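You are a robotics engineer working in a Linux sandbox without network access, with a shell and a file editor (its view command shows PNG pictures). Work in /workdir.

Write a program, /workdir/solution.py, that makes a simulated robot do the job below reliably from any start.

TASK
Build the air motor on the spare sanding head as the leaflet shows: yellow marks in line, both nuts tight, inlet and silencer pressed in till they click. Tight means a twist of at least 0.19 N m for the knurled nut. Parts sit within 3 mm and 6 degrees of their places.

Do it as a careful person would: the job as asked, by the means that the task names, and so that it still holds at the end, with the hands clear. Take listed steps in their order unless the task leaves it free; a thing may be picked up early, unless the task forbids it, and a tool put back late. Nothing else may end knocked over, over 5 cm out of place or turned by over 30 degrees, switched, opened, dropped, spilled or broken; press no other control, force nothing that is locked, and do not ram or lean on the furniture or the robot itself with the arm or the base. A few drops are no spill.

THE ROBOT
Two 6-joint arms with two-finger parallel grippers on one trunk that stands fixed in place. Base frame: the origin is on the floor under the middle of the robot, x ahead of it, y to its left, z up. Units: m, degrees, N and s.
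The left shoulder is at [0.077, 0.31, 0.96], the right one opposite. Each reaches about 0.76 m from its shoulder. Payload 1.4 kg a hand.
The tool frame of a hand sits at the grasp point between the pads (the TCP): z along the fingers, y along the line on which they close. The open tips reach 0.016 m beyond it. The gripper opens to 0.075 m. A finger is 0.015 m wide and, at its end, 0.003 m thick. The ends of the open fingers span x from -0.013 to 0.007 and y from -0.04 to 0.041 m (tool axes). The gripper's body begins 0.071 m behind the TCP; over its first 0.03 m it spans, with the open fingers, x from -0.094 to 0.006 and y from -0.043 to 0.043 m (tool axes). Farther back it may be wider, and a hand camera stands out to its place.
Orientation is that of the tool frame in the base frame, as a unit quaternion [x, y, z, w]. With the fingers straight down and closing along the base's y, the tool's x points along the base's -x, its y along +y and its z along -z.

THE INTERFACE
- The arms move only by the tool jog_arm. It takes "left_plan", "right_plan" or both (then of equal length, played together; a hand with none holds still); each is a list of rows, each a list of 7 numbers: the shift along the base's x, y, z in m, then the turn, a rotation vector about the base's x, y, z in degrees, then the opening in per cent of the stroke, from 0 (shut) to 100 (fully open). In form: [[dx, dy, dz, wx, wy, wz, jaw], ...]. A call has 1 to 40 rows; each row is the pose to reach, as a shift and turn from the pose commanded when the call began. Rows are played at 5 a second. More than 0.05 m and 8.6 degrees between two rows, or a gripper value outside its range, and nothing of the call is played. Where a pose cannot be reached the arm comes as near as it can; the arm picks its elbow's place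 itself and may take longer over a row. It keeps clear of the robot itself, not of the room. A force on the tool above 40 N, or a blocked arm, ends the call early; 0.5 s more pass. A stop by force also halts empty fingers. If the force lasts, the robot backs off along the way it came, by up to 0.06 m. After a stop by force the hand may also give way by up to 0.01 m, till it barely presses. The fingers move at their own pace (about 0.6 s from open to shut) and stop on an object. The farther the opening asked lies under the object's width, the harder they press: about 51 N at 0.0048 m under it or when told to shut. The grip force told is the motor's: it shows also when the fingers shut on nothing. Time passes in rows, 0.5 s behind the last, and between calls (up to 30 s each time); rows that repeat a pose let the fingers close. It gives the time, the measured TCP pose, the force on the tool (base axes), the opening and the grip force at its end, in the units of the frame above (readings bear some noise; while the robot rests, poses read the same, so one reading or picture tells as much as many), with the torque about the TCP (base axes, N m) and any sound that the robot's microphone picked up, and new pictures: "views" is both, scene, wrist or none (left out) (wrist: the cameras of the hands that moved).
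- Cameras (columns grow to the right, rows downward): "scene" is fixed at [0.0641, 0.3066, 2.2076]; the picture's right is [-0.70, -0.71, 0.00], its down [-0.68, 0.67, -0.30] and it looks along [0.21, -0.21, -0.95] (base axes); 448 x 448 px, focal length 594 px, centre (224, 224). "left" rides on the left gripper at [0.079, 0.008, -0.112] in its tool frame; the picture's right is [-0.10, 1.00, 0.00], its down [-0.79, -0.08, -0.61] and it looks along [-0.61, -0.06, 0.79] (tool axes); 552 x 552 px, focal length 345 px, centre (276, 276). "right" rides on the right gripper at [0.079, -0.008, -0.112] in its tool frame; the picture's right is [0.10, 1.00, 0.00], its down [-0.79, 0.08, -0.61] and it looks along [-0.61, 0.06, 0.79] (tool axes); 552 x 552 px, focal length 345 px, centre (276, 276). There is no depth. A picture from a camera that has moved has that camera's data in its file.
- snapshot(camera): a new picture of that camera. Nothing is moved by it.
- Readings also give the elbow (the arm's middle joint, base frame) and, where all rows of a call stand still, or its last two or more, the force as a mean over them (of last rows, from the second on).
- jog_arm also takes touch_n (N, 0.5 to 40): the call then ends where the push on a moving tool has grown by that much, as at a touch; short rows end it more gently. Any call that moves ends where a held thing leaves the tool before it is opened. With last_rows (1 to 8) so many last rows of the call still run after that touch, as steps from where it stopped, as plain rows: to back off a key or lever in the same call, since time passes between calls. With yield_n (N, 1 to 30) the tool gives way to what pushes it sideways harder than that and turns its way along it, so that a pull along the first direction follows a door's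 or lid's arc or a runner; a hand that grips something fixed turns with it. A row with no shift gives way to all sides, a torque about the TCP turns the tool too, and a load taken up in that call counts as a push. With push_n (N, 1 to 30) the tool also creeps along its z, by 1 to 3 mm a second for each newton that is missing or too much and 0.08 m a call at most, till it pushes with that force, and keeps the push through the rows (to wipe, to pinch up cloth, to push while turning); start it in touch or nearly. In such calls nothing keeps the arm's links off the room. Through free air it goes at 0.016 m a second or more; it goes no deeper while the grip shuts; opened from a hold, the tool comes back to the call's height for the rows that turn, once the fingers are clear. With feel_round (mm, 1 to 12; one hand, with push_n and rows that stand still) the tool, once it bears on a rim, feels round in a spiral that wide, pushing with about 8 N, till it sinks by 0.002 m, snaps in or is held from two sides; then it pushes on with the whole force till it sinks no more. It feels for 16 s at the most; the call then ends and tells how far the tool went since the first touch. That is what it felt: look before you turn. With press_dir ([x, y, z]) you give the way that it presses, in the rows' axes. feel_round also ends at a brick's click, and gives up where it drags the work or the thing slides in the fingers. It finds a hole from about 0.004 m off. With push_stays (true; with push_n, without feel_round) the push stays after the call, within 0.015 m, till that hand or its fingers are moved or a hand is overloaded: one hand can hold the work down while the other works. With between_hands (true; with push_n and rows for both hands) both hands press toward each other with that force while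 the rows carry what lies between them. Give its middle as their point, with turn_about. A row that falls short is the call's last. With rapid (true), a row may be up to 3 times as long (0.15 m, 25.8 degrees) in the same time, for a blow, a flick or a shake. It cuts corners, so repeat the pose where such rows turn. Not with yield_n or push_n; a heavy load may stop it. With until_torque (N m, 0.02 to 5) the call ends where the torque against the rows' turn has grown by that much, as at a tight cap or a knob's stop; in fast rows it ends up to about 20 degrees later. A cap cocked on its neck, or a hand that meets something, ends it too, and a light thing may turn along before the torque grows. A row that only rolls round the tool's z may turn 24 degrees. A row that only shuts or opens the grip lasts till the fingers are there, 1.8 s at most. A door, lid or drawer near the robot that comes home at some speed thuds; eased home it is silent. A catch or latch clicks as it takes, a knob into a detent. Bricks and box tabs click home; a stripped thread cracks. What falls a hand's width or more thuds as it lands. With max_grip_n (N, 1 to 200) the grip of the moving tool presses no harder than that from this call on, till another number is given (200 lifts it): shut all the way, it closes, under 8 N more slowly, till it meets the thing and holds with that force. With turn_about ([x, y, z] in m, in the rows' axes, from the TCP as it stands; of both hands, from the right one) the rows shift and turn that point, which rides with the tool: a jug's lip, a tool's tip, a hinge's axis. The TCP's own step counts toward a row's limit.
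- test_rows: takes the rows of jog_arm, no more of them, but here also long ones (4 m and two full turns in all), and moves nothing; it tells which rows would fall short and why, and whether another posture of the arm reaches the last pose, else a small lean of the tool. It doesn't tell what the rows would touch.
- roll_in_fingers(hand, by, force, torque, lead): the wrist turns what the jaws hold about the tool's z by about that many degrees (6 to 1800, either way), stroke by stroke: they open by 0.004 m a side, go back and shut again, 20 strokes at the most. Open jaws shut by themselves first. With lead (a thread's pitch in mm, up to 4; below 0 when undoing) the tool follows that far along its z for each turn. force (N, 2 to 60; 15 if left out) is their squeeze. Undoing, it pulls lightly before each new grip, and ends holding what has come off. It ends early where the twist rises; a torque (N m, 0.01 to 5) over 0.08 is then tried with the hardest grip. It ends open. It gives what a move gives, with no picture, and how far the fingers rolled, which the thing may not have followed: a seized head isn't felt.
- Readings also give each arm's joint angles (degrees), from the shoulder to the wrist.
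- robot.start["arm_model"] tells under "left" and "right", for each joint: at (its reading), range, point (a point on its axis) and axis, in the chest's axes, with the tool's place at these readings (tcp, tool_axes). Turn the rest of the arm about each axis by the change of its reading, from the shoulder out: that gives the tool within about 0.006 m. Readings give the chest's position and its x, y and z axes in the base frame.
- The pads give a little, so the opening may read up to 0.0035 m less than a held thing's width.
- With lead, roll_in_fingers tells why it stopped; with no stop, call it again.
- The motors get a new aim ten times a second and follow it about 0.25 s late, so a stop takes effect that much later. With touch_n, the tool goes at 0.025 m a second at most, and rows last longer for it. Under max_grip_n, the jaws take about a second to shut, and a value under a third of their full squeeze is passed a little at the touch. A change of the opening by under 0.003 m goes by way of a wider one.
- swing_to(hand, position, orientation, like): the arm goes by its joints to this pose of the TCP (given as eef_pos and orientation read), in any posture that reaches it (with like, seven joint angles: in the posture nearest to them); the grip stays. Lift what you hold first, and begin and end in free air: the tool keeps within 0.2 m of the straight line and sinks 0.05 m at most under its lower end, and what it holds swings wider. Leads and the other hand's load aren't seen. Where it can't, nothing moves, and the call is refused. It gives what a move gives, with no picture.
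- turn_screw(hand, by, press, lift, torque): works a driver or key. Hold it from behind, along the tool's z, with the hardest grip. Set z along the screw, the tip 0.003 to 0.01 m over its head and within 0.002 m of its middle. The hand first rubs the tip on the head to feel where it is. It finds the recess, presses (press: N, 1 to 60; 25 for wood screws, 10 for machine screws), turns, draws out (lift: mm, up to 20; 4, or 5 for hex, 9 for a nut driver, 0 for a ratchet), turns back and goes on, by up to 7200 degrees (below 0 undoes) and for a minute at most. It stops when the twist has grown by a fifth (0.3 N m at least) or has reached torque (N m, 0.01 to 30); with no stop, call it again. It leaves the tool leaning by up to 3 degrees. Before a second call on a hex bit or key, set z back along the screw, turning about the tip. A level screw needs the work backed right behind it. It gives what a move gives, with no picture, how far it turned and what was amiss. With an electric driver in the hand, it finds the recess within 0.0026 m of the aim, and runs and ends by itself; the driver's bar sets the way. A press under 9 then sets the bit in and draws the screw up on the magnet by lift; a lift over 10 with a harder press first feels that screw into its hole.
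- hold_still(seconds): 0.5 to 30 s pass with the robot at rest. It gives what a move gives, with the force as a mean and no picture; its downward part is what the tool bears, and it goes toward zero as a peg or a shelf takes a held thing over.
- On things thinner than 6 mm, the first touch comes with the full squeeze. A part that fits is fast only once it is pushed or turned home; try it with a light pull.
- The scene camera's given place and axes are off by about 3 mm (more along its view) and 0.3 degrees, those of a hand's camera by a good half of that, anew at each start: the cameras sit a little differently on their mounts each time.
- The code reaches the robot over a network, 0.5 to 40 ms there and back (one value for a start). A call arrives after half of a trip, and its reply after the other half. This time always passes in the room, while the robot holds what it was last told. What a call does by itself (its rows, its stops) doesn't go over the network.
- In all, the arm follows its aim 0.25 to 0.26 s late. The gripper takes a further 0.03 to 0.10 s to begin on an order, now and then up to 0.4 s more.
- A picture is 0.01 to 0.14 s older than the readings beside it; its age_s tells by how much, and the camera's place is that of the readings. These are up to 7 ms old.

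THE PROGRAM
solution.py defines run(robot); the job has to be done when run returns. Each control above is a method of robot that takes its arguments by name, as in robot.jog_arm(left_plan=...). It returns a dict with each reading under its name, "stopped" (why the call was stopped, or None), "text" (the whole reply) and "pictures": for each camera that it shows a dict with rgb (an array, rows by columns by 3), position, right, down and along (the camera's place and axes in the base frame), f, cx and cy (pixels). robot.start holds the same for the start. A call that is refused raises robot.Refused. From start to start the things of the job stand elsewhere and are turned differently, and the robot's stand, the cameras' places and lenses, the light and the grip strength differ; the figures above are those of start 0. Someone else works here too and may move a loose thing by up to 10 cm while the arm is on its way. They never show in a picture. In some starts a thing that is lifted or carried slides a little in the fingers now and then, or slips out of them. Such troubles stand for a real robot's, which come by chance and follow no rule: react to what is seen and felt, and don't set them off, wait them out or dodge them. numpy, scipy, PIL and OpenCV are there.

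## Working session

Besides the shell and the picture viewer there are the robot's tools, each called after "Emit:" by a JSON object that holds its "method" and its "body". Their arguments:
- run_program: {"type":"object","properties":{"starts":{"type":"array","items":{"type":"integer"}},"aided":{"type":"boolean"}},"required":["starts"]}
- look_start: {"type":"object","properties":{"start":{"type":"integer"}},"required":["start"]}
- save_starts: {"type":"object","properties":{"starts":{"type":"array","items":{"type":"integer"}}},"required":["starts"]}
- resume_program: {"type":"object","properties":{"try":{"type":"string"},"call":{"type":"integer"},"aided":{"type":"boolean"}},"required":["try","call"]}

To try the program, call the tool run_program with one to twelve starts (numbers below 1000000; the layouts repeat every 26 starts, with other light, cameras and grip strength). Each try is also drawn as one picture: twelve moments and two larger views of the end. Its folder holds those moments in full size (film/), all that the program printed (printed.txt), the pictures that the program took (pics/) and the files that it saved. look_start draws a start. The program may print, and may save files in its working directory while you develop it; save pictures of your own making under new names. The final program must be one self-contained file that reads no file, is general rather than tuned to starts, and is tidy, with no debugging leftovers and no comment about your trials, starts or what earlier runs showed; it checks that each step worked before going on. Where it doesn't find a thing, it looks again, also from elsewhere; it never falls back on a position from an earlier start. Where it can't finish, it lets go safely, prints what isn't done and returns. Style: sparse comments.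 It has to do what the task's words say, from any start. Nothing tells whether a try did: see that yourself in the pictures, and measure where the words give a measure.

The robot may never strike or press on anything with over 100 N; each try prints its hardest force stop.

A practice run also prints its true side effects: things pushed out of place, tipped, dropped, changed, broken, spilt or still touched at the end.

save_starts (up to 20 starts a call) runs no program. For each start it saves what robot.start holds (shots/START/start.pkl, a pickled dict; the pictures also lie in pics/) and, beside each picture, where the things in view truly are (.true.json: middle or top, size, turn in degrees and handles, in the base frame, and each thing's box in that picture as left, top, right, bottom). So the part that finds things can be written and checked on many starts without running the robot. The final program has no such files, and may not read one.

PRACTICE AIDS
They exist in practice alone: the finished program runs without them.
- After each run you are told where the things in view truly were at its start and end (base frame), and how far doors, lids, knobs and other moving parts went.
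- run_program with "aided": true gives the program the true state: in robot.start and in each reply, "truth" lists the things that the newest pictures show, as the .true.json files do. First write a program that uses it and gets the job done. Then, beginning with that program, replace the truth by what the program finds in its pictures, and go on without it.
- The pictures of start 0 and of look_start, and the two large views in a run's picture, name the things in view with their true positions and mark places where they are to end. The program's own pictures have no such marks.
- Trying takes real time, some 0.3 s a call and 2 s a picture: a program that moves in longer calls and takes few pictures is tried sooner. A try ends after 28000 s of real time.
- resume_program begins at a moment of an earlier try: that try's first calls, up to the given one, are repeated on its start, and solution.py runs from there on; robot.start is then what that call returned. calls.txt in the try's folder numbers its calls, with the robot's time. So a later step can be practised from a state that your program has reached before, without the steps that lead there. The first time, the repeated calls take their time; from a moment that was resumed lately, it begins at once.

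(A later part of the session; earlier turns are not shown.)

```bash
cd /workdir && ls && wc -l src/*.py dev/*.py
```

```text
dev
pics
runs
shots
solution.py
src
start0
view
   162 src/a_geometry.py
   152 src/b_shapes.py
    74 src/c_parts.py
   176 src/d_vision.py
   223 src/e_arm.py
    82 src/f_head.py
   133 src/g_room.py
    78 src/h_survey.py
    49 src/i_locate.py
   100 src/j_grasps.py
   230 src/k_hands.py
    60 src/m_job.py
    80 dev/base0.py
     3 dev/build.py
    74 dev/cal1.py
    35 dev/cal2.py
    13 dev/cal3.py
    46 dev/cal4.py
    21 dev/cal5.py
    41 dev/cal6.py
    22 dev/e1.py
    39 dev/e2.py
    15 dev/e3.py
    34 dev/e4.py
    25 dev/e5.py
    28 dev/e6.py
    12 dev/g1.py
    24 dev/g2.py
    28 dev/g3.py
    22 dev/g4.py
    42 dev/harness.py
    33 dev/kin0.py
    61 dev/lib.py
    17 dev/main.py
     6 dev/mk.py
    13 dev/mont.py
    14 dev/p1.py
     7 dev/sh.py
    10 dev/show.py
     5 dev/t.py
  2289 total
```

```bash
cd /workdir && cat src/a_geometry.py src/b_shapes.py src/c_parts.py
```

```text
"""Builds the air motor on the sanding head, step by step as the leaflet shows."""
import collections
import functools
import itertools

import cv2
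import numpy as np
from scipy.spatial import ConvexHull, cKDTree
from scipy.spatial.transform import Rotation

cv2.setNumThreads(1)

MM = 1e-3
DEG = np.pi / 180
TABLE_Z = 0.74
SIDE = {"left": 1, "right": -1}
UP = np.array([0.0, 0.0, 1.0])


class Failure(Exception):
    """A step did not work out."""


# ---------------------------------------------------------------- geometry

def norm(v):
    return np.linalg.norm(v, axis=-1)


def unit(v):
    return v / np.maximum(norm(v), 1e-12)[..., None]


def wrap(angle, period=2 * np.pi):
    return (angle + period / 2) % period - period / 2


def shift(x=0.0, y=0.0, z=0.0):
    T = np.eye(4)
    T[:3, 3] = x, y, z
    return T


def rot_x(a):
    c, s = np.cos(a), np.sin(a)
    return np.array([[1, 0, 0, 0], [0, c, -s, 0], [0, s, c, 0], [0, 0, 0, 1.0]])


def rot_y(a):
    c, s = np.cos(a), np.sin(a)
    return np.array([[c, 0, s, 0], [0, 1, 0, 0], [-s, 0, c, 0], [0, 0, 0, 1.0]])


def rot_z(a):
    c, s = np.cos(a), np.sin(a)
    return np.array([[c, -s, 0, 0], [s, c, 0, 0], [0, 0, 1, 0], [0, 0, 0, 1.0]])


def pose(position, rotation):
    T = shift(*position)
    T[:3, :3] = rotation
    return T


def inv(T):
    return pose(-T[:3, :3].T @ T[:3, 3], T[:3, :3].T)


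def apply(T, points):
    return np.asarray(points) @ T[:3, :3].T + T[:3, 3]


def turn(rotvec):
    return cv2.Rodrigues(np.asarray(rotvec, float))[0]


def nudged(T, d):
    return pose(T[:3, 3] + d[:3], turn(d[3:]) @ T[:3, :3])


def gap(A, B):
    """The shift and turn, in base axes, that lead from pose B to pose A."""
    return np.r_[A[:3, 3] - B[:3, 3], Rotation.from_matrix(A[:3, :3] @ B[:3, :3].T).as_rotvec()]


def yaw_of(T):
    return np.arctan2(T[1, 0], T[0, 0])


def tilt_of(T):
    return np.arccos(np.clip(T[2, 2], -1, 1))


def flat_distance(A, B):
    return norm(A[:2, 3] - B[:2, 3])


# ---------------------------------------------------------------- kinematics

UPPER_ARM, FOREARM, WRIST_LINK = 0.264, np.hypot(0.06, 0.245), 0.074
ELBOW_BEND = np.arctan2(0.06, 0.245)
TCP_OFFSET = np.array([0.044, 0.0, 0.1663])
DOWN = rot_y(np.pi)
COMMAND_LOW = np.array([-105, -40, 24, -87, -86, -117]) * DEG
COMMAND_HIGH = np.array([103, 116, 163, 86, 85, 116]) * DEG
JOINT_LOW = np.array([-100, -35, 32, -82, -82, -113]) * DEG
JOINT_HIGH = np.array([100, 113, 160, 83, 82, 113]) * DEG
LINK_MASS = np.array([1.2, 0.9, 0.45, 0.95])


def arm_base(hand):
    return np.array([0.06, 0.3 * SIDE[hand], 0.96])


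def chain(hand, q):
    """A point on each joint's axis, the axes, and the tool's pose."""
    yawed = rot_z(q[0])
    out, across = yawed[:3, 0], yawed[:3, 1]
    shoulder = arm_base(hand) + 0.02 * out
    elbow = shoulder + UPPER_ARM * (np.sin(q[1]) * out + np.cos(q[1]) * UP)
    slope = q[1] + q[2] - ELBOW_BEND
    wrist = elbow + FOREARM * (np.sin(slope) * out + np.cos(slope) * UP)
    link = yawed @ rot_y(q[1] + q[2] + q[3] - np.pi)
    knuckle = wrist - WRIST_LINK * link[:3, 2]
    T = link @ rot_x(q[4]) @ rot_z(q[5]) @ DOWN
    T[:3, 3] = knuckle + T[:3, :3] @ TCP_OFFSET
    points = np.array([arm_base(hand), shoulder, elbow, wrist, knuckle, knuckle])
    return points, np.array([UP, across, across, across, link[:3, 0], -T[:3, 2]]), T


def forward(hand, q):
    return chain(hand, q)[2]


def jacobian(hand, q, point=None):
    points, axes, T = chain(hand, q)
    return np.vstack([np.cross(axes, (T[:3, 3] if point is None else point) - points).T, axes.T])


def inverse(hand, T):
    """Joint angles for a tool pose; a pose out of reach gives a straight elbow."""
    knuckle = T[:3, 3] - T[:3, :3] @ TCP_OFFSET - arm_base(hand)
    yaw = np.arctan2(knuckle[1], knuckle[0])
    M = rot_z(-yaw) @ T @ DOWN
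    pitch = np.arctan2(M[0, 2], M[2, 2])
    r = np.hypot(knuckle[0], knuckle[1]) - 0.02 + WRIST_LINK * np.sin(pitch)
    z = knuckle[2] + WRIST_LINK * np.cos(pitch)
    c = min(1.0, max(-1.0, (r * r + z * z - UPPER_ARM ** 2 - FOREARM ** 2) / (2 * UPPER_ARM * FOREARM)))
    bend = np.arccos(c)
    lean = np.arctan2(r, z) - np.arctan2(FOREARM * np.sin(bend), UPPER_ARM + FOREARM * c)
    return np.array([yaw, lean, bend + ELBOW_BEND, pitch + np.pi - lean - bend - ELBOW_BEND,
                     -np.arcsin(min(1.0, max(-1.0, M[1, 2]))), np.arctan2(M[1, 0], M[1, 1])])


def gravity_torque(hand, q):
    points, axes, T = chain(hand, q)
    centres = np.vstack([(points[1:4] + points[2:5]) / 2, points[4] + 0.055 * T[:3, 2]])
    torque = np.zeros(6)
    for j in range(1, 5):
        lever = LINK_MASS[j - 1:] @ (centres[j - 1:] - points[j])
        torque[j] = 9.81 * (axes[j, 1] * lever[0] - axes[j, 0] * lever[1])
    return torque
# ---------------------------------------------------------------- shapes

class Prism:
    """An upright prism over a rounded rectangle. Sizes are given in millimetres.

    edges names what a camera can follow: the top rim (t), the bottom rim (b), the sides (s).
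    """

    def __init__(self, half_x, half_y, radius, z0, z1, x=0, y=0, yaw=0, edges="tbs", solid=True):
        self.core = np.array([half_x - radius, half_y - radius]) * MM
        self.radius, self.z0, self.z1 = radius * MM, z0 * MM, z1 * MM
        self.frame = shift(x * MM, y * MM) @ rot_z(yaw * DEG)
        self.into = inv(self.frame)
        self.edges, self.solid = edges, solid

    def flat_gap(self, local):
        d = np.abs(local[..., :2]) - self.core
        return norm(np.maximum(d, 0)) + np.minimum(d.max(-1), 0) - self.radius

    def distance(self, points):
        local = apply(self.into, points)
        flat = self.flat_gap(local)
        high = np.maximum(self.z0 - local[:, 2], local[:, 2] - self.z1)
        return np.hypot(np.maximum(flat, 0), np.maximum(high, 0)) + np.minimum(np.maximum(flat, high), 0)

    def hides(self, eye, points, grow):
        start = apply(self.into, points)
        ray = apply(self.into, eye) - start
        rise = np.where(np.abs(ray[:, 2]) < 1e-9, 1e-9, ray[:, 2])
        ends = (np.array([[self.z0 - grow], [self.z1 + grow]]) - start[:, 2]) / rise
        near, far = np.maximum(ends.min(0), 0), np.minimum(ends.max(0), 1)
        speed = np.maximum(norm(ray[:, :2]), 1e-9)
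        closest = -(start[:, :2] * ray[:, :2]).sum(1) / speed ** 2
        spread = np.linspace(-1, 1, 11)[:, None] * norm(self.core) / speed if self.core.any() else np.zeros((1, 1))
        steps = np.clip(closest + spread, near, far)
        return (near < far) & (self.flat_gap(start + steps[..., None] * ray).min(0) < grow)

    def outline(self, spacing):
        """Points round the prism with their outward normals."""
        points, normals = [], []
        for k, corner in enumerate(self.core * [[1, 1], [-1, 1], [-1, -1], [1, -1]]):
            count = max(int(self.radius * np.pi / 2 / spacing), 4 if self.radius > 1.5 * MM else 0)
            for a in (k + (np.arange(count) + 0.5) / max(count, 1)) * np.pi / 2:
                normals.append([np.cos(a), np.sin(a), 0])
                points.append(np.r_[corner, 0] + self.radius * np.array(normals[-1]))
            a, length = (k + 1) * np.pi / 2, 2 * self.core[k % 2]
            normal, count = np.array([np.cos(a), np.sin(a), 0]), int(length / spacing)
            for t in (np.arange(count) + 0.5) / max(count, 1) * length:
                normals.append(normal)
                points.append(np.r_[corner, 0] + self.radius * normal + t * np.cross(UP, normal))
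        return apply(self.frame, points), np.array(normals) @ self.frame[:3, :3].T

    def contour(self, eye, spacing):
        """Points on the two upright lines that bound the prism as seen from the eye."""
        eye = apply(self.into, eye)[:2]
        corners = self.core * [[1, 1], [-1, 1], [-1, -1], [1, -1]]
        rays = corners - eye
        if self.flat_gap(eye) < 2 * MM:
            return np.zeros((0, 3))
        bearing = np.arctan2(rays[:, 1], rays[:, 0])
        spread = np.arcsin(self.radius / norm(rays))
        count = max(2, int((self.z1 - self.z0) / spacing))
        heights = self.z0 + (np.arange(count) + 0.8) / (count + 0.6) * (self.z1 - self.z0)
        points = []
        for way in (1, -1):
            k = np.argmax(way * wrap(bearing - bearing[0]) + spread)
            a = bearing[k] + way * (spread[k] + np.pi / 2)
            points += [[*(corners[k] + self.radius * np.array([np.cos(a), np.sin(a)])), z] for z in heights]
        return apply(self.frame, points)


def disc(radius, z0, z1, x=0, y=0, edges="tbs"):
    return Prism(radius, radius, radius, z0, z1, x, y, edges=edges)


def ring(radius, z, x=0, y=0, face="t"):
    return Prism(radius, radius, radius, z, z, x, y, edges=face, solid=False)


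class Shape:
    """A rigid thing made of prisms; lines are further edges, each (from, to, normal of its face)."""

    def __init__(self, prisms, spacing=2.0, lines=()):
        self.prisms, self.spacing = prisms, spacing * MM
        self.solids = [p for p in prisms if p.solid]
        rows = [np.zeros((0, 12))]
        for p in prisms:
            for name, z, cap in (("t", p.z1, UP), ("b", p.z0, -UP)):
                if name in p.edges:
                    points, normals = p.outline(self.spacing)
                    caps = np.tile(cap, (len(points), 1))
                    rows.append(np.hstack([points + z * UP, np.cross(UP, normals), caps, normals if p.solid else caps]))
        for a, b, normal in lines:
            a, b = np.array(a) * MM, np.array(b) * MM
            count = max(2, int(norm(b - a) / self.spacing))
            rows.append([np.r_[a + (b - a) * (i + 0.5) / count, unit(b - a), normal, normal] for i in range(count)])
        self.rims = np.vstack(rows)
        self.height = max((p.z1 for p in self.solids), default=0)
        self.reach = max((norm(p.frame[:2, 3]) + norm(p.core) + p.radius for p in self.solids), default=0)

    def distance(self, points):
        return np.min([p.distance(points) for p in self.solids], axis=0)

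    def hides(self, eye, points, grow):
        hidden = np.zeros(len(points), bool)
        for p in self.solids:
            hidden |= p.hides(eye, points, grow)
        return hidden

    def edges(self, eye):
        """Points and tangents of the edges that can be seen from the eye, in the shape's frame."""
        towards = unit(eye - self.rims[:, :3])
        facing = np.maximum((towards * self.rims[:, 6:9]).sum(1), (towards * self.rims[:, 9:]).sum(1)) > 0.08
        sides = np.vstack([np.zeros((0, 3))] + [p.contour(eye, self.spacing) for p in self.prisms if "s" in p.edges])
        points = np.vstack([self.rims[facing, :3], sides])
        tangents = np.vstack([self.rims[facing, 3:6], np.tile(UP, (len(sides), 1))])
        seen = ~self.hides(eye, points, -0.15 * MM)
        return points[seen], tangents[seen]

    def cloud(self):
        """Points all over the surface."""
        spacing, parts = min(1.6 * self.spacing, self.spacing + 2 * MM), []
        for p in self.solids:
            points = p.outline(spacing)[0]
            parts += [points + z * UP for z in np.linspace(p.z0, p.z1, 2 + int((p.z1 - p.z0) / spacing))]
            grid = np.array(list(itertools.product(*(np.arange(-h, h, spacing) for h in p.core + p.radius), [p.z1])))
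            parts.append(apply(p.frame, grid[p.flat_gap(grid) < -0.3 * spacing]))
        points = np.vstack(parts)
        return points[self.distance(points + 0.1 * MM * UP) > -0.05 * MM]


class Hulls:
    """A body made of convex pieces, each given by its corners."""

    def __init__(self, pieces):
        self.pieces, self.corners = pieces, np.vstack(pieces)
        planes = [np.unique(ConvexHull(corners).equations.round(6), axis=0) for corners in pieces]
        self.planes, self.first = np.vstack(planes), np.cumsum([0] + [len(p) for p in planes[:-1]])

    def heights(self, points):
        return points @ self.planes[:, :3].T + self.planes[:, 3]

    def distance(self, points):
        return np.maximum.reduceat(self.heights(points), self.first, axis=1).min(1)

    def hides(self, eye, points, grow):
        here, there = self.heights(points) - grow - MM, self.heights(eye) - grow - MM
        crossing = here / np.where(here == there, 1e-12, here - there)
        enters = np.maximum.reduceat(np.where(here > 0, np.where(there < 0, crossing, 2), 0), self.first, axis=1)
        leaves = np.minimum.reduceat(np.where(there > 0, np.where(here < 0, crossing, -1), 1), self.first, axis=1)
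        return (enters < leaves).any(1)
# ---------------------------------------------------------------- the things on the table

SEAT, STUD_TOP, STUD_Y = 70, 151, 36
SCREWS = np.array([[86 * x, 86 * y, 16.3] for x, y in ((1, 1), (1, -1), (-1, -1), (-1, 1))]
                  + [[84 * np.cos(a * DEG), 84 * np.sin(a * DEG), 40.3] for a in (0, 120, 240)]) * MM


def slab(height, hole=4.7):
    holes = [ring(hole, z, 0, y, face) for y in (STUD_Y, -STUD_Y) for z, face in ((height, "t"), (0, "b"))]
    return [Prism(28.8, 46.8, 14.3, 0.1, height - 0.1)] + holes


def rotor_slots():
    lines = []
    for k, (z, normal) in itertools.product(range(5), ((29.8, UP), (0, -UP))):
        a, b, c, d = apply(rot_z(72 * k * DEG), [[19.5, 1.9, z], [8.8, 1.9, z], [8.8, -1.9, z], [19.5, -1.9, z]])
        lines += [(a, b, normal), (b, c, normal), (c, d, normal)]
    return lines


HEAD = Shape(
    [Prism(99.7, 99.7, 14, 0, 9.9, edges="t"), disc(74, 10, 36, edges=""), disc(64, 36, 48, edges=""),
     disc(50, 48, 58.5, edges="t"), Prism(28.8, 46.8, 14.3, 58.5, SEAT, edges="t"),
     Prism(30, 13, 1, 38, 66, 59, -49, -40, edges=""), ring(13.3, SEAT)]
    + [Prism(13, 8, 0.1, 10, 35, 81 * np.cos(a * DEG), 81 * np.sin(a * DEG), a, edges="") for a in (0, 120, 240)]
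    + [p for y in (STUD_Y, -STUD_Y) for p in (disc(3.95, SEAT, STUD_TOP - 2, 0, y, "s"), ring(2.6, STUD_TOP, 0, y))], 4)

SHAPES = {
    "bearing": Shape([disc(12.8, 0.2, 7.8)] + [ring(r, z, face=face) for r in (11, 7.4) for z, face in ((7.8, "t"), (0.2, "b"))]),
    "shaft": Shape([disc(5, 2, 68, edges="s"), disc(3.5, 0, 70, edges="tb")]),
    "plate": Shape(slab(10) + [ring(5.8, 10), ring(5.8, 0, face="b")], 3),
    "rotor": Shape([disc(19.85, 0, 29.8), ring(5.5, 29.8), ring(5.5, 0, face="b")], 2, rotor_slots()),
    "cylinder": Shape(slab(30, 4.5) + [ring(22.95, 30, 2.1), ring(22.95, 0, 2.1, face="b")], 3),
    "vane": Shape([Prism(5.5, 1.5, 0.3, 0, 29.6)], 1.2),
    "cover": Shape(slab(16, 4.9) + [disc(8.2, 16, 26.5, 16), disc(8.2, 16, 26.5, -16),
                                    ring(4.3, 26.6, 16), ring(4.3, 26.6, -16)], 3),
    "washer": Shape([disc(8.5, 0, 1.8, edges="t"), ring(4.5, 1.8), ring(4.5, 0, face="b")], 1.5),
    "nut": Shape([disc(12.1, 5, 18), disc(8, 0, 5, edges="b"), ring(4.2, 18)]),
    "inlet": Shape([disc(3.9, 0, 12, edges="s"), disc(7.5, 12, 26, edges="bs"), disc(5.5, 26, 40, edges="s"),
                    disc(4.2, 40, 44, edges="t"), ring(2.7, 44)], 1.5),
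    "silencer": Shape([disc(3.9, 0, 12, edges="s"), disc(7.9, 12, 47.5)], 1.5),
    "block": Shape([Prism(85, 27.5, 0.1, 0, 18, 0, 22.5), Prism(85, 22.5, 0.1, 0, 28, 0, -27.5)], 5),
    "board": Shape([Prism(62.5, 45, 0.1, 0, 8, -37.5), Prism(37.5, 45, 0.1, 0, 21, 62.5)]
                   + [p for y in (22, -22) for p in (Prism(22, 4, 0.1, 8, 16, -68, y, edges="t"), ring(5, 21, 62, y))], 5),
}


# ---------------------------------------------------------------- the hand

FULL_OPENING = 0.075
FINGERTIP = np.array([0, 0, 16 * MM])
# Sections of a finger: z, front x, back x, thickness at the front and at the back.
FINGER = [(15.5, 6, -6.8, 2.7, 2.7), (-12, 6, -28, 7.7, 5), (-52, 6, -75, 22.5, 10)]
FINGER_OUTLINE = Shape([], 1.0, [(np.multiply(a, [1, side, 1]), np.multiply(b, [1, side, 1]), (1, 0, 0)) for side in (1, -1) for a, b in (
    ((5.5, 44.34, -9.1), (5.5, 40.33, 13.4)), ((5.5, 37.5, 14.9), (5.5, 39.5, 14.9)),
    ((1.5, 37.5, 14.9), (-6.5, 37.5, 14.9)), ((-9.95, 37.5, 10.9), (-28.7, 37.5, -15.1)))])


def box(xs, ys, zs):
    return np.array(list(itertools.product(xs, ys, zs))) * MM


@functools.lru_cache(None)
def hand_at(half_millimetres):
    half, pieces = half_millimetres / 4, []
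    for side, sections in itertools.product((1, -1), zip(FINGER, FINGER[1:])):
        pieces.append(MM * np.array([[x, side * (half + y), z] for z, front, back, thick, thin in sections
                                     for x, y in ((front, 0), (front, thick), (back, 0), (back, thin))]))
    flanges = [box((-94, 6), (side * half, side * (half + 24)), (-52, -71)) for side in (1, -1)]
    return Hulls(pieces + flanges + [box((-94, 6), (-43, 43), (-71, -101))])


def hand_shape(opening):
    return hand_at(round(2 * opening / MM))
```

```bash
cd /workdir && cat src/d_vision.py src/e_arm.py
```

```text
# ---------------------------------------------------------------- pictures

CAMERA_MOUNT = {
    "left": pose([0.079, 0.0077, -0.1125], turn([-0.4964, -0.5475, 1.6013])),
    "right": pose([0.079, -0.0077, -0.1125], turn([-0.5336, -0.4839, 1.4151])),
}


def sample(image, pixels):
    grid = pixels.astype(np.float32)
    return cv2.remap(image, grid[..., 0], grid[..., 1], cv2.INTER_LINEAR, borderMode=cv2.BORDER_REPLICATE)


class View:
    """A hand camera's picture, with the pose that the camera truly had."""

    def __init__(self, picture, camera, mount, opening):
        self.rgb, self.focal = picture["rgb"], picture["f"]
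        self.centre = np.array([picture["cx"], picture["cy"]]) - 0.5
        self.camera, self.mount, self.hand = camera, mount, hand_shape(opening)
        self.screens = []

    @property
    def tool(self):
        return self.camera @ inv(self.mount)

    def tones(self):
        return cv2.GaussianBlur(np.sqrt(self.rgb.astype(np.float32) + 8), (0, 0), 0.6)

    def clear(self):
        """The pixels that the camera's own hand leaves free."""
        mask = np.zeros(self.rgb.shape[:2], np.uint8)
        mask[3:-3, 3:-3] = 1
        for corners in self.hand.pieces + [box((-94, 8), (-47, 47), (-56, -88))]:
            hull = cv2.convexHull(np.round(np.clip(self.project(apply(self.tool, corners)), -3000, 3000)).astype(np.int32))
            cv2.fillConvexPoly(mask, hull, 0)
            cv2.polylines(mask, [hull], True, 0, 12)
        return mask > 0

    def project(self, points, camera=None):
        camera = self.camera if camera is None else camera
        local = (points - camera[:3, 3]) @ camera[:3, :3]
        return self.centre + self.focal * local[..., :2] / np.maximum(local[..., 2:], 1e-3)

    def rays(self, pixels):
        flat = (np.asarray(pixels) - self.centre) / self.focal
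        return unit(np.concatenate([flat, np.ones_like(flat[..., :1])], -1) @ self.camera[:3, :3].T)

    def on_level(self, pixels, z):
        rays = self.rays(pixels)
        return self.camera[:3, 3] + rays * (z - self.camera[2, 3]) / np.minimum(rays[..., 2:], -1e-3)

    def shows(self, points):
        seen = (np.abs(self.project(points) - self.centre) < self.centre - 3).all(1)
        for shape, T in ([(self.hand, self.tool)] if self.hand else []) + self.screens:
            if seen.any():
                into = inv(T)
                seen[seen] = ~shape.hides(apply(into, self.camera[:3, 3]), apply(into, points[seen]), -0.2 * MM)
        return seen

    def edges(self, shape, T):
        """The shape's edge points in sight (its own frame), their pixels and their normals in the picture."""
        local, tangents = shape.edges(apply(inv(T), self.camera[:3, 3]))
        seen = self.shows(apply(T, local))
        local, tangents = local[seen], tangents[seen]
        pixels = self.project(apply(T, local))
        along = unit(self.project(apply(T, local + 1e-4 * tangents)) - pixels)
        return local, pixels, along[:, ::-1] * [1, -1]

    def contrast(self, pixels, normals, offsets):
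        """How sharply the picture changes across each edge, at offsets along its normal."""
        along = normals[:, None, ::-1] * [1, -1]
        line = pixels[:, None] + offsets[:, None] * normals[:, None]
        a, b, c, d = (sample(self.tones, line + i * 0.6 * normals[:, None] + j * along)
                      for i, j in ((1, 0.7), (1, -0.7), (-1, 0.7), (-1, -0.7)))
        return np.maximum(norm(a + b - c - d) / 2.4 - 0.7 * norm(a - b + c - d) / 2.8, 0)

    def find_edges(self, pixels, normals, reach):
        """For each edge point the offset of the likeliest edge near it, and how far to trust that."""
        offsets = np.arange(-np.ceil(2 * reach) - 1, np.ceil(2 * reach) + 2) / 2
        strength = self.contrast(pixels, normals, offsets)
        left, middle, right = strength[:, :-2], strength[:, 1:-1], strength[:, 2:]
        merit = np.sqrt(middle) * ((middle >= left) & (middle > right)) * np.exp(-0.8 * (offsets[1:-1] / reach) ** 2)
        best = np.arange(len(pixels)), merit.argmax(1)
        fine = 0.25 * (left[best] - right[best]) / np.minimum(left[best] + right[best] - 2 * middle[best], -1e-6)
        trust = np.clip((middle[best] - 0.12) / 0.4, 0, 1) * (merit[best] > 0)
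        return offsets[1:-1][best[1]] + np.clip(fine, -0.3, 0.3), trust

    def colours(self, points):
        """Colours at those of the points that are in sight."""
        points = points[self.shows(points)]
        if not len(points):
            return np.zeros((0, 3))
        return sample(self.rgb, self.project(points)[None])[0].astype(float)


def edge_scores(views, shape, T, moves):
    """How well the shape's edges lie on edges of the pictures after each move (x, y, z, yaw)."""
    total, count = np.zeros(len(moves)), 0
    for view in views:
        local, _, normals = view.edges(shape, T)
        if len(local) < 6:
            continue
        stride = 1 + len(local) // 120
        arms, normals = local[::stride] @ T[:3, :3].T, normals[::stride]
        points = T[:3, 3] + moves[:, None, :3] + arms + moves[:, None, 3:] * np.cross(UP, arms)
        pixels, along = view.project(points), normals[:, ::-1] * [1, -1]
        across = norm(sample(view.tones, pixels + normals) - sample(view.tones, pixels - normals))
        lengthwise = norm(sample(view.tones, pixels + along) - sample(view.tones, pixels - along))
        strength = np.maximum(across - 1.2 * lengthwise, 0)
        total += (strength / (strength + 0.8)).sum(1)
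        count += len(arms)
    return total / max(count, 1)


def search(views, shape, T, radius, step):
    """The best level shift of the shape within the radius, and its score."""
    ticks = np.arange(-int(radius / step), int(radius / step) + 1) * step
    moves = np.array([(x, y, 0, 0) for x in ticks for y in ticks if np.hypot(x, y) <= radius])
    scores = edge_scores(views, shape, T, moves)
    best = np.argmax(scores * (1 - 0.1 * (norm(moves) / radius) ** 2))
    return shift(*moves[best, :3]) @ T, scores[best]


def pixel_jacobian(view, points, pivot):
    """How the points' pixels move when they shift and turn about the pivot."""
    R = view.camera[:3, :3]
    local = (points - view.camera[:3, 3]) @ R
    slopes = view.focal / local[:, 2, None, None] * (R.T[:2] - (local[:, :2] / local[:, 2:])[:, :, None] * R.T[2])
    return np.concatenate([slopes, np.cross((points - pivot)[:, None], slopes)], axis=2)


class Fit:
    """A shape's pose fitted to edges. The columns of freedom span how far it may lie from the guess."""

    def __init__(self, views, shape, guess, freedom, reaches=(4, 3, 2, 1.5), start=None, marks=None):
        self.pose = guess if start is None else start
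        x = np.linalg.lstsq(freedom, gap(self.pose, guess), rcond=None)[0]
        self.support, self.count, information = 0.0, 0, np.eye(len(x))
        for reach in reaches:
            J, error, trust = self.measure(views, shape, reach, marks)
            self.count = len(error)
            if self.count < 6:
                break
            J, step = J @ freedom, np.zeros(len(x))
            for scale in (reach / 2, reach / 3, reach / 4):
                weight = trust / (1 + ((error - J @ step) / scale) ** 2) ** 1.5
                information = J.T @ (weight[:, None] * J) + np.eye(len(x))
                step = np.linalg.solve(information, J.T @ (weight * error) - x)
            x = x + step
            self.pose = nudged(guess, freedom @ x)
            self.support = np.mean(np.minimum(2 * trust, 1) * (np.abs(error - J @ step) < 0.9))
        self.covariance = freedom @ np.linalg.inv(information) @ freedom.T
        self.surprise = norm(x)

    def measure(self, views, shape, reach, marks):
        rows, pivot = [np.zeros((0, 8))], self.pose[:3, 3]
        for view in views:
            local, pixels, normals = view.edges(shape, self.pose)
            if len(local):
                J = np.einsum("ni,nij->nj", normals, pixel_jacobian(view, apply(self.pose, local), pivot))
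                rows.append(np.column_stack([J, *view.find_edges(pixels, normals, reach)]))
        if marks:
            points = apply(self.pose, [point for point, _ in marks])
            error = np.array([pixel for _, pixel in marks]) - views[0].project(points)
            J = pixel_jacobian(views[0], points, pivot).reshape(-1, 6)
            rows.append(np.column_stack([J, error.ravel(), np.full(len(J), 40.0)]))
        rows = np.vstack(rows)
        return rows[:, :6], rows[:, 6], rows[:, 7]


def spread(level, height, tilt, yaw):
    """Freedom of a pose, in millimetres and degrees."""
    return np.diag([level * MM, level * MM, height * MM, tilt * DEG, tilt * DEG, yaw * DEG]) + 1e-9 * np.eye(6)
# ---------------------------------------------------------------- arms

DEAD_BAND = np.array([0.35, 1.3, 0.9, 0.9, 0.85, 0.85]) * DEG
JOINT_LAG = np.array([0.17, 0.1, 0.05, 0.1, 0.15, 0.18]) * DEG
JOINT_STIFFNESS = np.array([80.0, 80.0, 80.0, 10.0, 10.0, 10.0])
FINE_JOINTS = [1, 3, 4]
HOME_LEVERS = jacobian("left", np.array([0, 0, 90, 90, 0, 0]) * DEG)[:3]

# An arm's errors: joint offsets, flex per N m, shift and tilt of its base, shift and turn of its camera.
USUAL_ERRORS = np.r_[np.array([0, 0.1, -0.3, 0.5, 0, 0, 0, 0.04, 0.12, 0.35, 1.4, 0]) * DEG,
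                     0, 0, 0, 0, -0.7 * DEG, np.zeros(6)]
ERROR_SPREAD = np.r_[np.array([0.5, 0.25, 0.4, 3.5, 2, 3.5, 0, 0.01, 0.02, 0.08, 0.35, 0]) * DEG,
                     2.5 * MM, 2.5 * MM, MM, 0.35 * DEG, 0.3 * DEG, np.full(3, 1.6 * MM), np.full(3, 0.13 * DEG)]


class Arm:
    """One arm, driven in true joint angles: its reading errors and its friction are made up for."""

    def __init__(self, robot, hand):
        self.robot, self.hand = robot, hand
        self.set_errors(np.zeros(len(USUAL_ERRORS)))
        self.sightings, self.seen_mount = [], None
        self.sag, self.way, self.boost = np.zeros(6), np.zeros(6), np.array([[0.4, 0, 0], [0.15, 0, 0]])
        self.force, self.force_point = np.zeros(3), np.zeros(3)
        self.opening, self.held, self.in_hand = FULL_OPENING, None, None
        self.note(robot.start)
        self.command = self.reading.copy()

    def set_errors(self, x):
        self.errors, e = x, USUAL_ERRORS + ERROR_SPREAD * x
        self.offset, self.flex = e[:6], e[6:12]
        stand = shift(*arm_base(self.hand))
        self.base = nudged(stand, np.r_[e[12:15] - HOME_LEVERS @ self.offset, e[15:17], 0]) @ inv(stand)
        self.into_base = inv(self.base)
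        self.low = np.maximum(JOINT_LOW, COMMAND_LOW + self.offset + 2 * DEG)
        self.high = np.minimum(JOINT_HIGH, COMMAND_HIGH + self.offset - 2 * DEG)
        self.mount = nudged(CAMERA_MOUNT[self.hand], e[17:])

    def forward(self, q):
        return self.base @ forward(self.hand, q)

    def inverse(self, T):
        return inverse(self.hand, self.into_base @ T)

    def margin(self, q):
        return np.minimum(q - self.low, self.high - q).min()

    def within_limits(self, q):
        return np.clip(q, self.low - DEG, self.high + DEG)

    def note(self, reply):
        """Takes in a reply; the joint readings are sharpened with the finer position reading."""
        self.reply = reply
        side, j = SIDE[self.hand], np.array(reply[self.hand + "_joint angles"]) * DEG
        q = np.array([-side * j[0], j[1], j[3], j[4], side * (j[5] - np.pi / 2), side * j[6]])
        J = jacobian(self.hand, q)[:3]
        miss = np.array(reply[self.hand + "_eef_pos"]) - forward(self.hand, q)[:3, 3]
        self.reading = q + J.T @ np.linalg.solve(J @ J.T + 0.015 * np.eye(3), miss)
        self.width = reply[self.hand + "_width"]

    def error(self, q):
        return self.offset + self.flex * gravity_torque(self.hand, q)

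    def bias(self, q):
        """How far the command must lie from the joints to make up for sag and to exert the wanted force."""
        J = jacobian(self.hand, q, apply(forward(self.hand, q), self.force_point))
        return self.sag + self.force @ J[:3] / JOINT_STIFFNESS

    @property
    def strain(self):
        """What the motors pull with beyond that bias, in units of their friction."""
        return (self.command - self.bias(self.reading + self.offset) - self.reading) / DEAD_BAND

    @property
    def motor(self):
        """The readings less the play by which each link trails its motor."""
        return self.reading - JOINT_LAG * np.clip(self.strain, -1, 1)

    @property
    def q(self):
        return self.motor + self.error(self.reading + self.offset)

    @property
    def tool(self):
        return self.forward(self.q)

    def swing(self, q):
        self.command = q - self.error(q)
        T = forward(self.hand, self.command)
        self.note(self.robot.swing_to(hand=self.hand, position=T[:3, 3].tolist(),
                                      orientation=Rotation.from_matrix(T[:3, :3]).as_quat().tolist()))

    def play(self, commands, openings=None, **options):
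        """Plays joint commands as rows. Returns False if the robot stopped on the way."""
        openings = [self.opening] * len(commands) if openings is None else openings
        steps, last = [], self.command
        for command, opening in zip(commands, openings):
            command = np.clip(command, COMMAND_LOW, COMMAND_HIGH)
            d = gap(forward(self.hand, command), forward(self.hand, last))
            count = 1 + int(max(norm(d[:3]) / 0.046, norm(d[3:]) / (8 * DEG)))
            steps += [(last + (command - last) * (i + 1) / count, opening) for i in range(count)]
            last = command
        for first in range(0, len(steps), 40):
            part, origin, rows = steps[first:first + 40], forward(self.hand, self.command), []
            for command, opening in part:
                d = gap(forward(self.hand, command), origin)
                rows.append([*d[:3].tolist(), *(d[3:] / DEG).tolist(), float(np.clip(100 * opening / FULL_OPENING, 0, 100))])
            self.note(self.robot.jog_arm(**{self.hand + "_plan": rows}, **options))
            self.command, self.opening = part[-1]
            if self.reply["stopped"]:
                self.command = self.reading.copy()
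                return False
        return True

    def commands_for(self, path):
        """Commands that lead each joint by its friction, so that the arm itself runs along the path."""
        commands, last = [], self.q
        for q in path:
            self.way = np.clip(self.way + (q - last) / (0.12 * DEG), -1, 1)
            commands.append(q - self.error(q) + self.bias(q) + self.way * (DEAD_BAND + JOINT_LAG))
            last = q
        return commands

    def follow(self, path, learn=False, ease=False, **options):
        """Runs along the postures. With ease, the motors let off at the end and friction holds the arm."""
        begin, commands = self.q, self.commands_for(path)
        first_way = np.clip((path[0] - begin) / (0.12 * DEG), -1, 1)
        taut = self.reading + self.bias(begin) + 0.8 * first_way * DEAD_BAND
        slack = commands[-1] - self.way * (DEAD_BAND + JOINT_LAG) * [0.3, 1, 1, 1, 1, 1]
        done = self.play([taut] + commands + commands[-1:] + [slack] * ease, **options)
        if done and learn:
            moved = np.abs(path[-1] - ([begin] + list(path))[-min(4, len(path) + 1)]) > 1.5 * DEG
            self.sag += 0.4 * moved * np.clip(path[-1] - self.q, -2 * DEG, 2 * DEG)
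        return done

    def go(self, goal, step=0.012, **options):
        return self.follow(self.line_path(self.tool, goal, step), **options)

    def grip(self, opening, squeeze=200):
        self.play([self.command] * 2, [opening] * 2, max_grip_n=squeeze)

    def fine_levers(self, point):
        return jacobian(self.hand, self.q, apply(self.into_base, point))[:3, FINE_JOINTS]

    def tap(self, turns, tolerances):
        """Turns the fine joints by fractions of a degree, with pulses that barely overcome their friction."""
        start, levers = np.array(self.reply[self.hand + "_eef_pos"]), jacobian(self.hand, self.reading)[:3, FINE_JOINTS]
        left = turns
        for _ in range(9):
            ways = np.sign(left) * (np.abs(left) > tolerances)
            if not ways.any():
                break
            size, side = np.abs(left) / DEG, ((ways > 0).astype(int), np.arange(3))
            long = (size * np.abs(ways)).max() > 0.45
            strength = (0.95 + 1.15 * size if long else 1.2 + 2.4 * size) + self.boost[side]
            pulse, rest = self.command.copy(), self.command.copy()
            centre = (self.reading + self.bias(self.q))[FINE_JOINTS]
            pulse[FINE_JOINTS] = np.where(ways, centre + ways * strength * DEAD_BAND[FINE_JOINTS], pulse[FINE_JOINTS])
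            rest[FINE_JOINTS] = np.where(ways, centre + left, rest[FINE_JOINTS])
            self.play([pulse] * (1 + long) + [rest])
            before, left = left, turns - np.linalg.solve(levers, np.array(self.reply[self.hand + "_eef_pos"]) - start)
            share = (before - left) * ways / np.maximum(np.abs(before), 1e-9)
            self.boost[side] = np.clip(self.boost[side] + np.abs(ways) * np.clip(0.28 * (0.85 - share), -0.25, 0.25), -0.6, 1.2)
            log('   tap', (before / DEG * abs(ways)).round(2), ((before - left) / DEG).round(2), level=2)  #D

    def joint_path(self, start, goal, step=0.04):
        count = 1
        while True:
            path = [start + (goal - start) * i / count for i in range(count + 1)]
            poses = [forward(self.hand, q) for q in path]
            gaps = np.array([gap(a, b) for a, b in zip(poses[1:], poses)])
            excess = max(norm(gaps[:, :3]).max() / step, norm(gaps[:, 3:]).max() / (7.5 * DEG))
            if excess <= 1:
                return path[1:]
            count = max(count + 1, int(count * excess))

    def line_path(self, start, goal, step):
        d = gap(goal, start)
        count = 1 + int(max(norm(d[:3]) / step, norm(d[3:]) / (6 * DEG)))
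        return [self.within_limits(self.inverse(nudged(start, d * (i + 1) / count))) for i in range(count)]

    def view(self):
        view = View(self.robot.snapshot(camera=self.hand)["pictures"][self.hand], self.tool @ self.mount, self.mount, self.width)
        view.arm, view.motor, view.opening = self, self.motor, self.width
        return view

    def camera_at(self, motor):
        return self.forward(motor + self.error(motor + self.offset)) @ self.mount

    def find_fingers(self, views):
        """Places the camera on the hand by the outline of the open fingers, dark in all the views."""
        view = views[0]
        picture = dict(rgb=np.max([v.rgb for v in views], axis=0), f=view.focal, cx=view.centre[0] + 0.5, cy=view.centre[1] + 0.5)
        view = View(picture, self.mount, self.mount, FULL_OPENING)
        view.hand = None
        start = search([view], FINGER_OUTLINE, np.eye(4), 4 * MM, 0.4 * MM)[0]
        fit = Fit([view], FINGER_OUTLINE, np.eye(4), spread(2, 2, 0, 0), start=start)
        if fit.support > 0.8:
            self.seen_mount = inv(fit.pose) @ self.mount

    def calibrate(self, head, head_spread):
        """Fits the arm's errors to its sightings of the head. Returns the head's pose."""
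        weights = []
        for motor, _, covariance in self.sightings:
            J = jacobian(self.hand, motor, head[:3, 3])
            weights.append(np.linalg.cholesky(np.linalg.inv(2 * covariance + (0.06 * DEG) ** 2 * J @ J.T)).T)

        def misses(x):
            self.set_errors(x[6:])
            place = nudged(head, head_spread @ x[:6])
            rows = [w @ gap(self.camera_at(motor) @ seen, place) for w, (motor, seen, _) in zip(weights, self.sightings)]
            if self.seen_mount is not None:
                rows.append(np.r_[(self.mount @ inv(self.seen_mount))[:3, 3] / (0.15 * MM), 0, 0, 0])
            return np.array(rows)

        x = np.r_[np.zeros(6), self.errors]
        for tolerance in (100, 20, 6, 6):
            r = misses(x)
            trust = 1 / np.sqrt(1 + (norm(r)[:, None] / tolerance) ** 2)
            J = np.array([((misses(x + 1e-4 * e) - r) * trust).ravel() / 1e-4 for e in np.eye(len(x))])
            x = x - np.linalg.solve(J @ J.T + np.eye(len(x)), J @ (r * trust).ravel() + x)
        self.misfit = np.median(norm(misses(x)))
        return nudged(head, head_spread @ x[:6])
```

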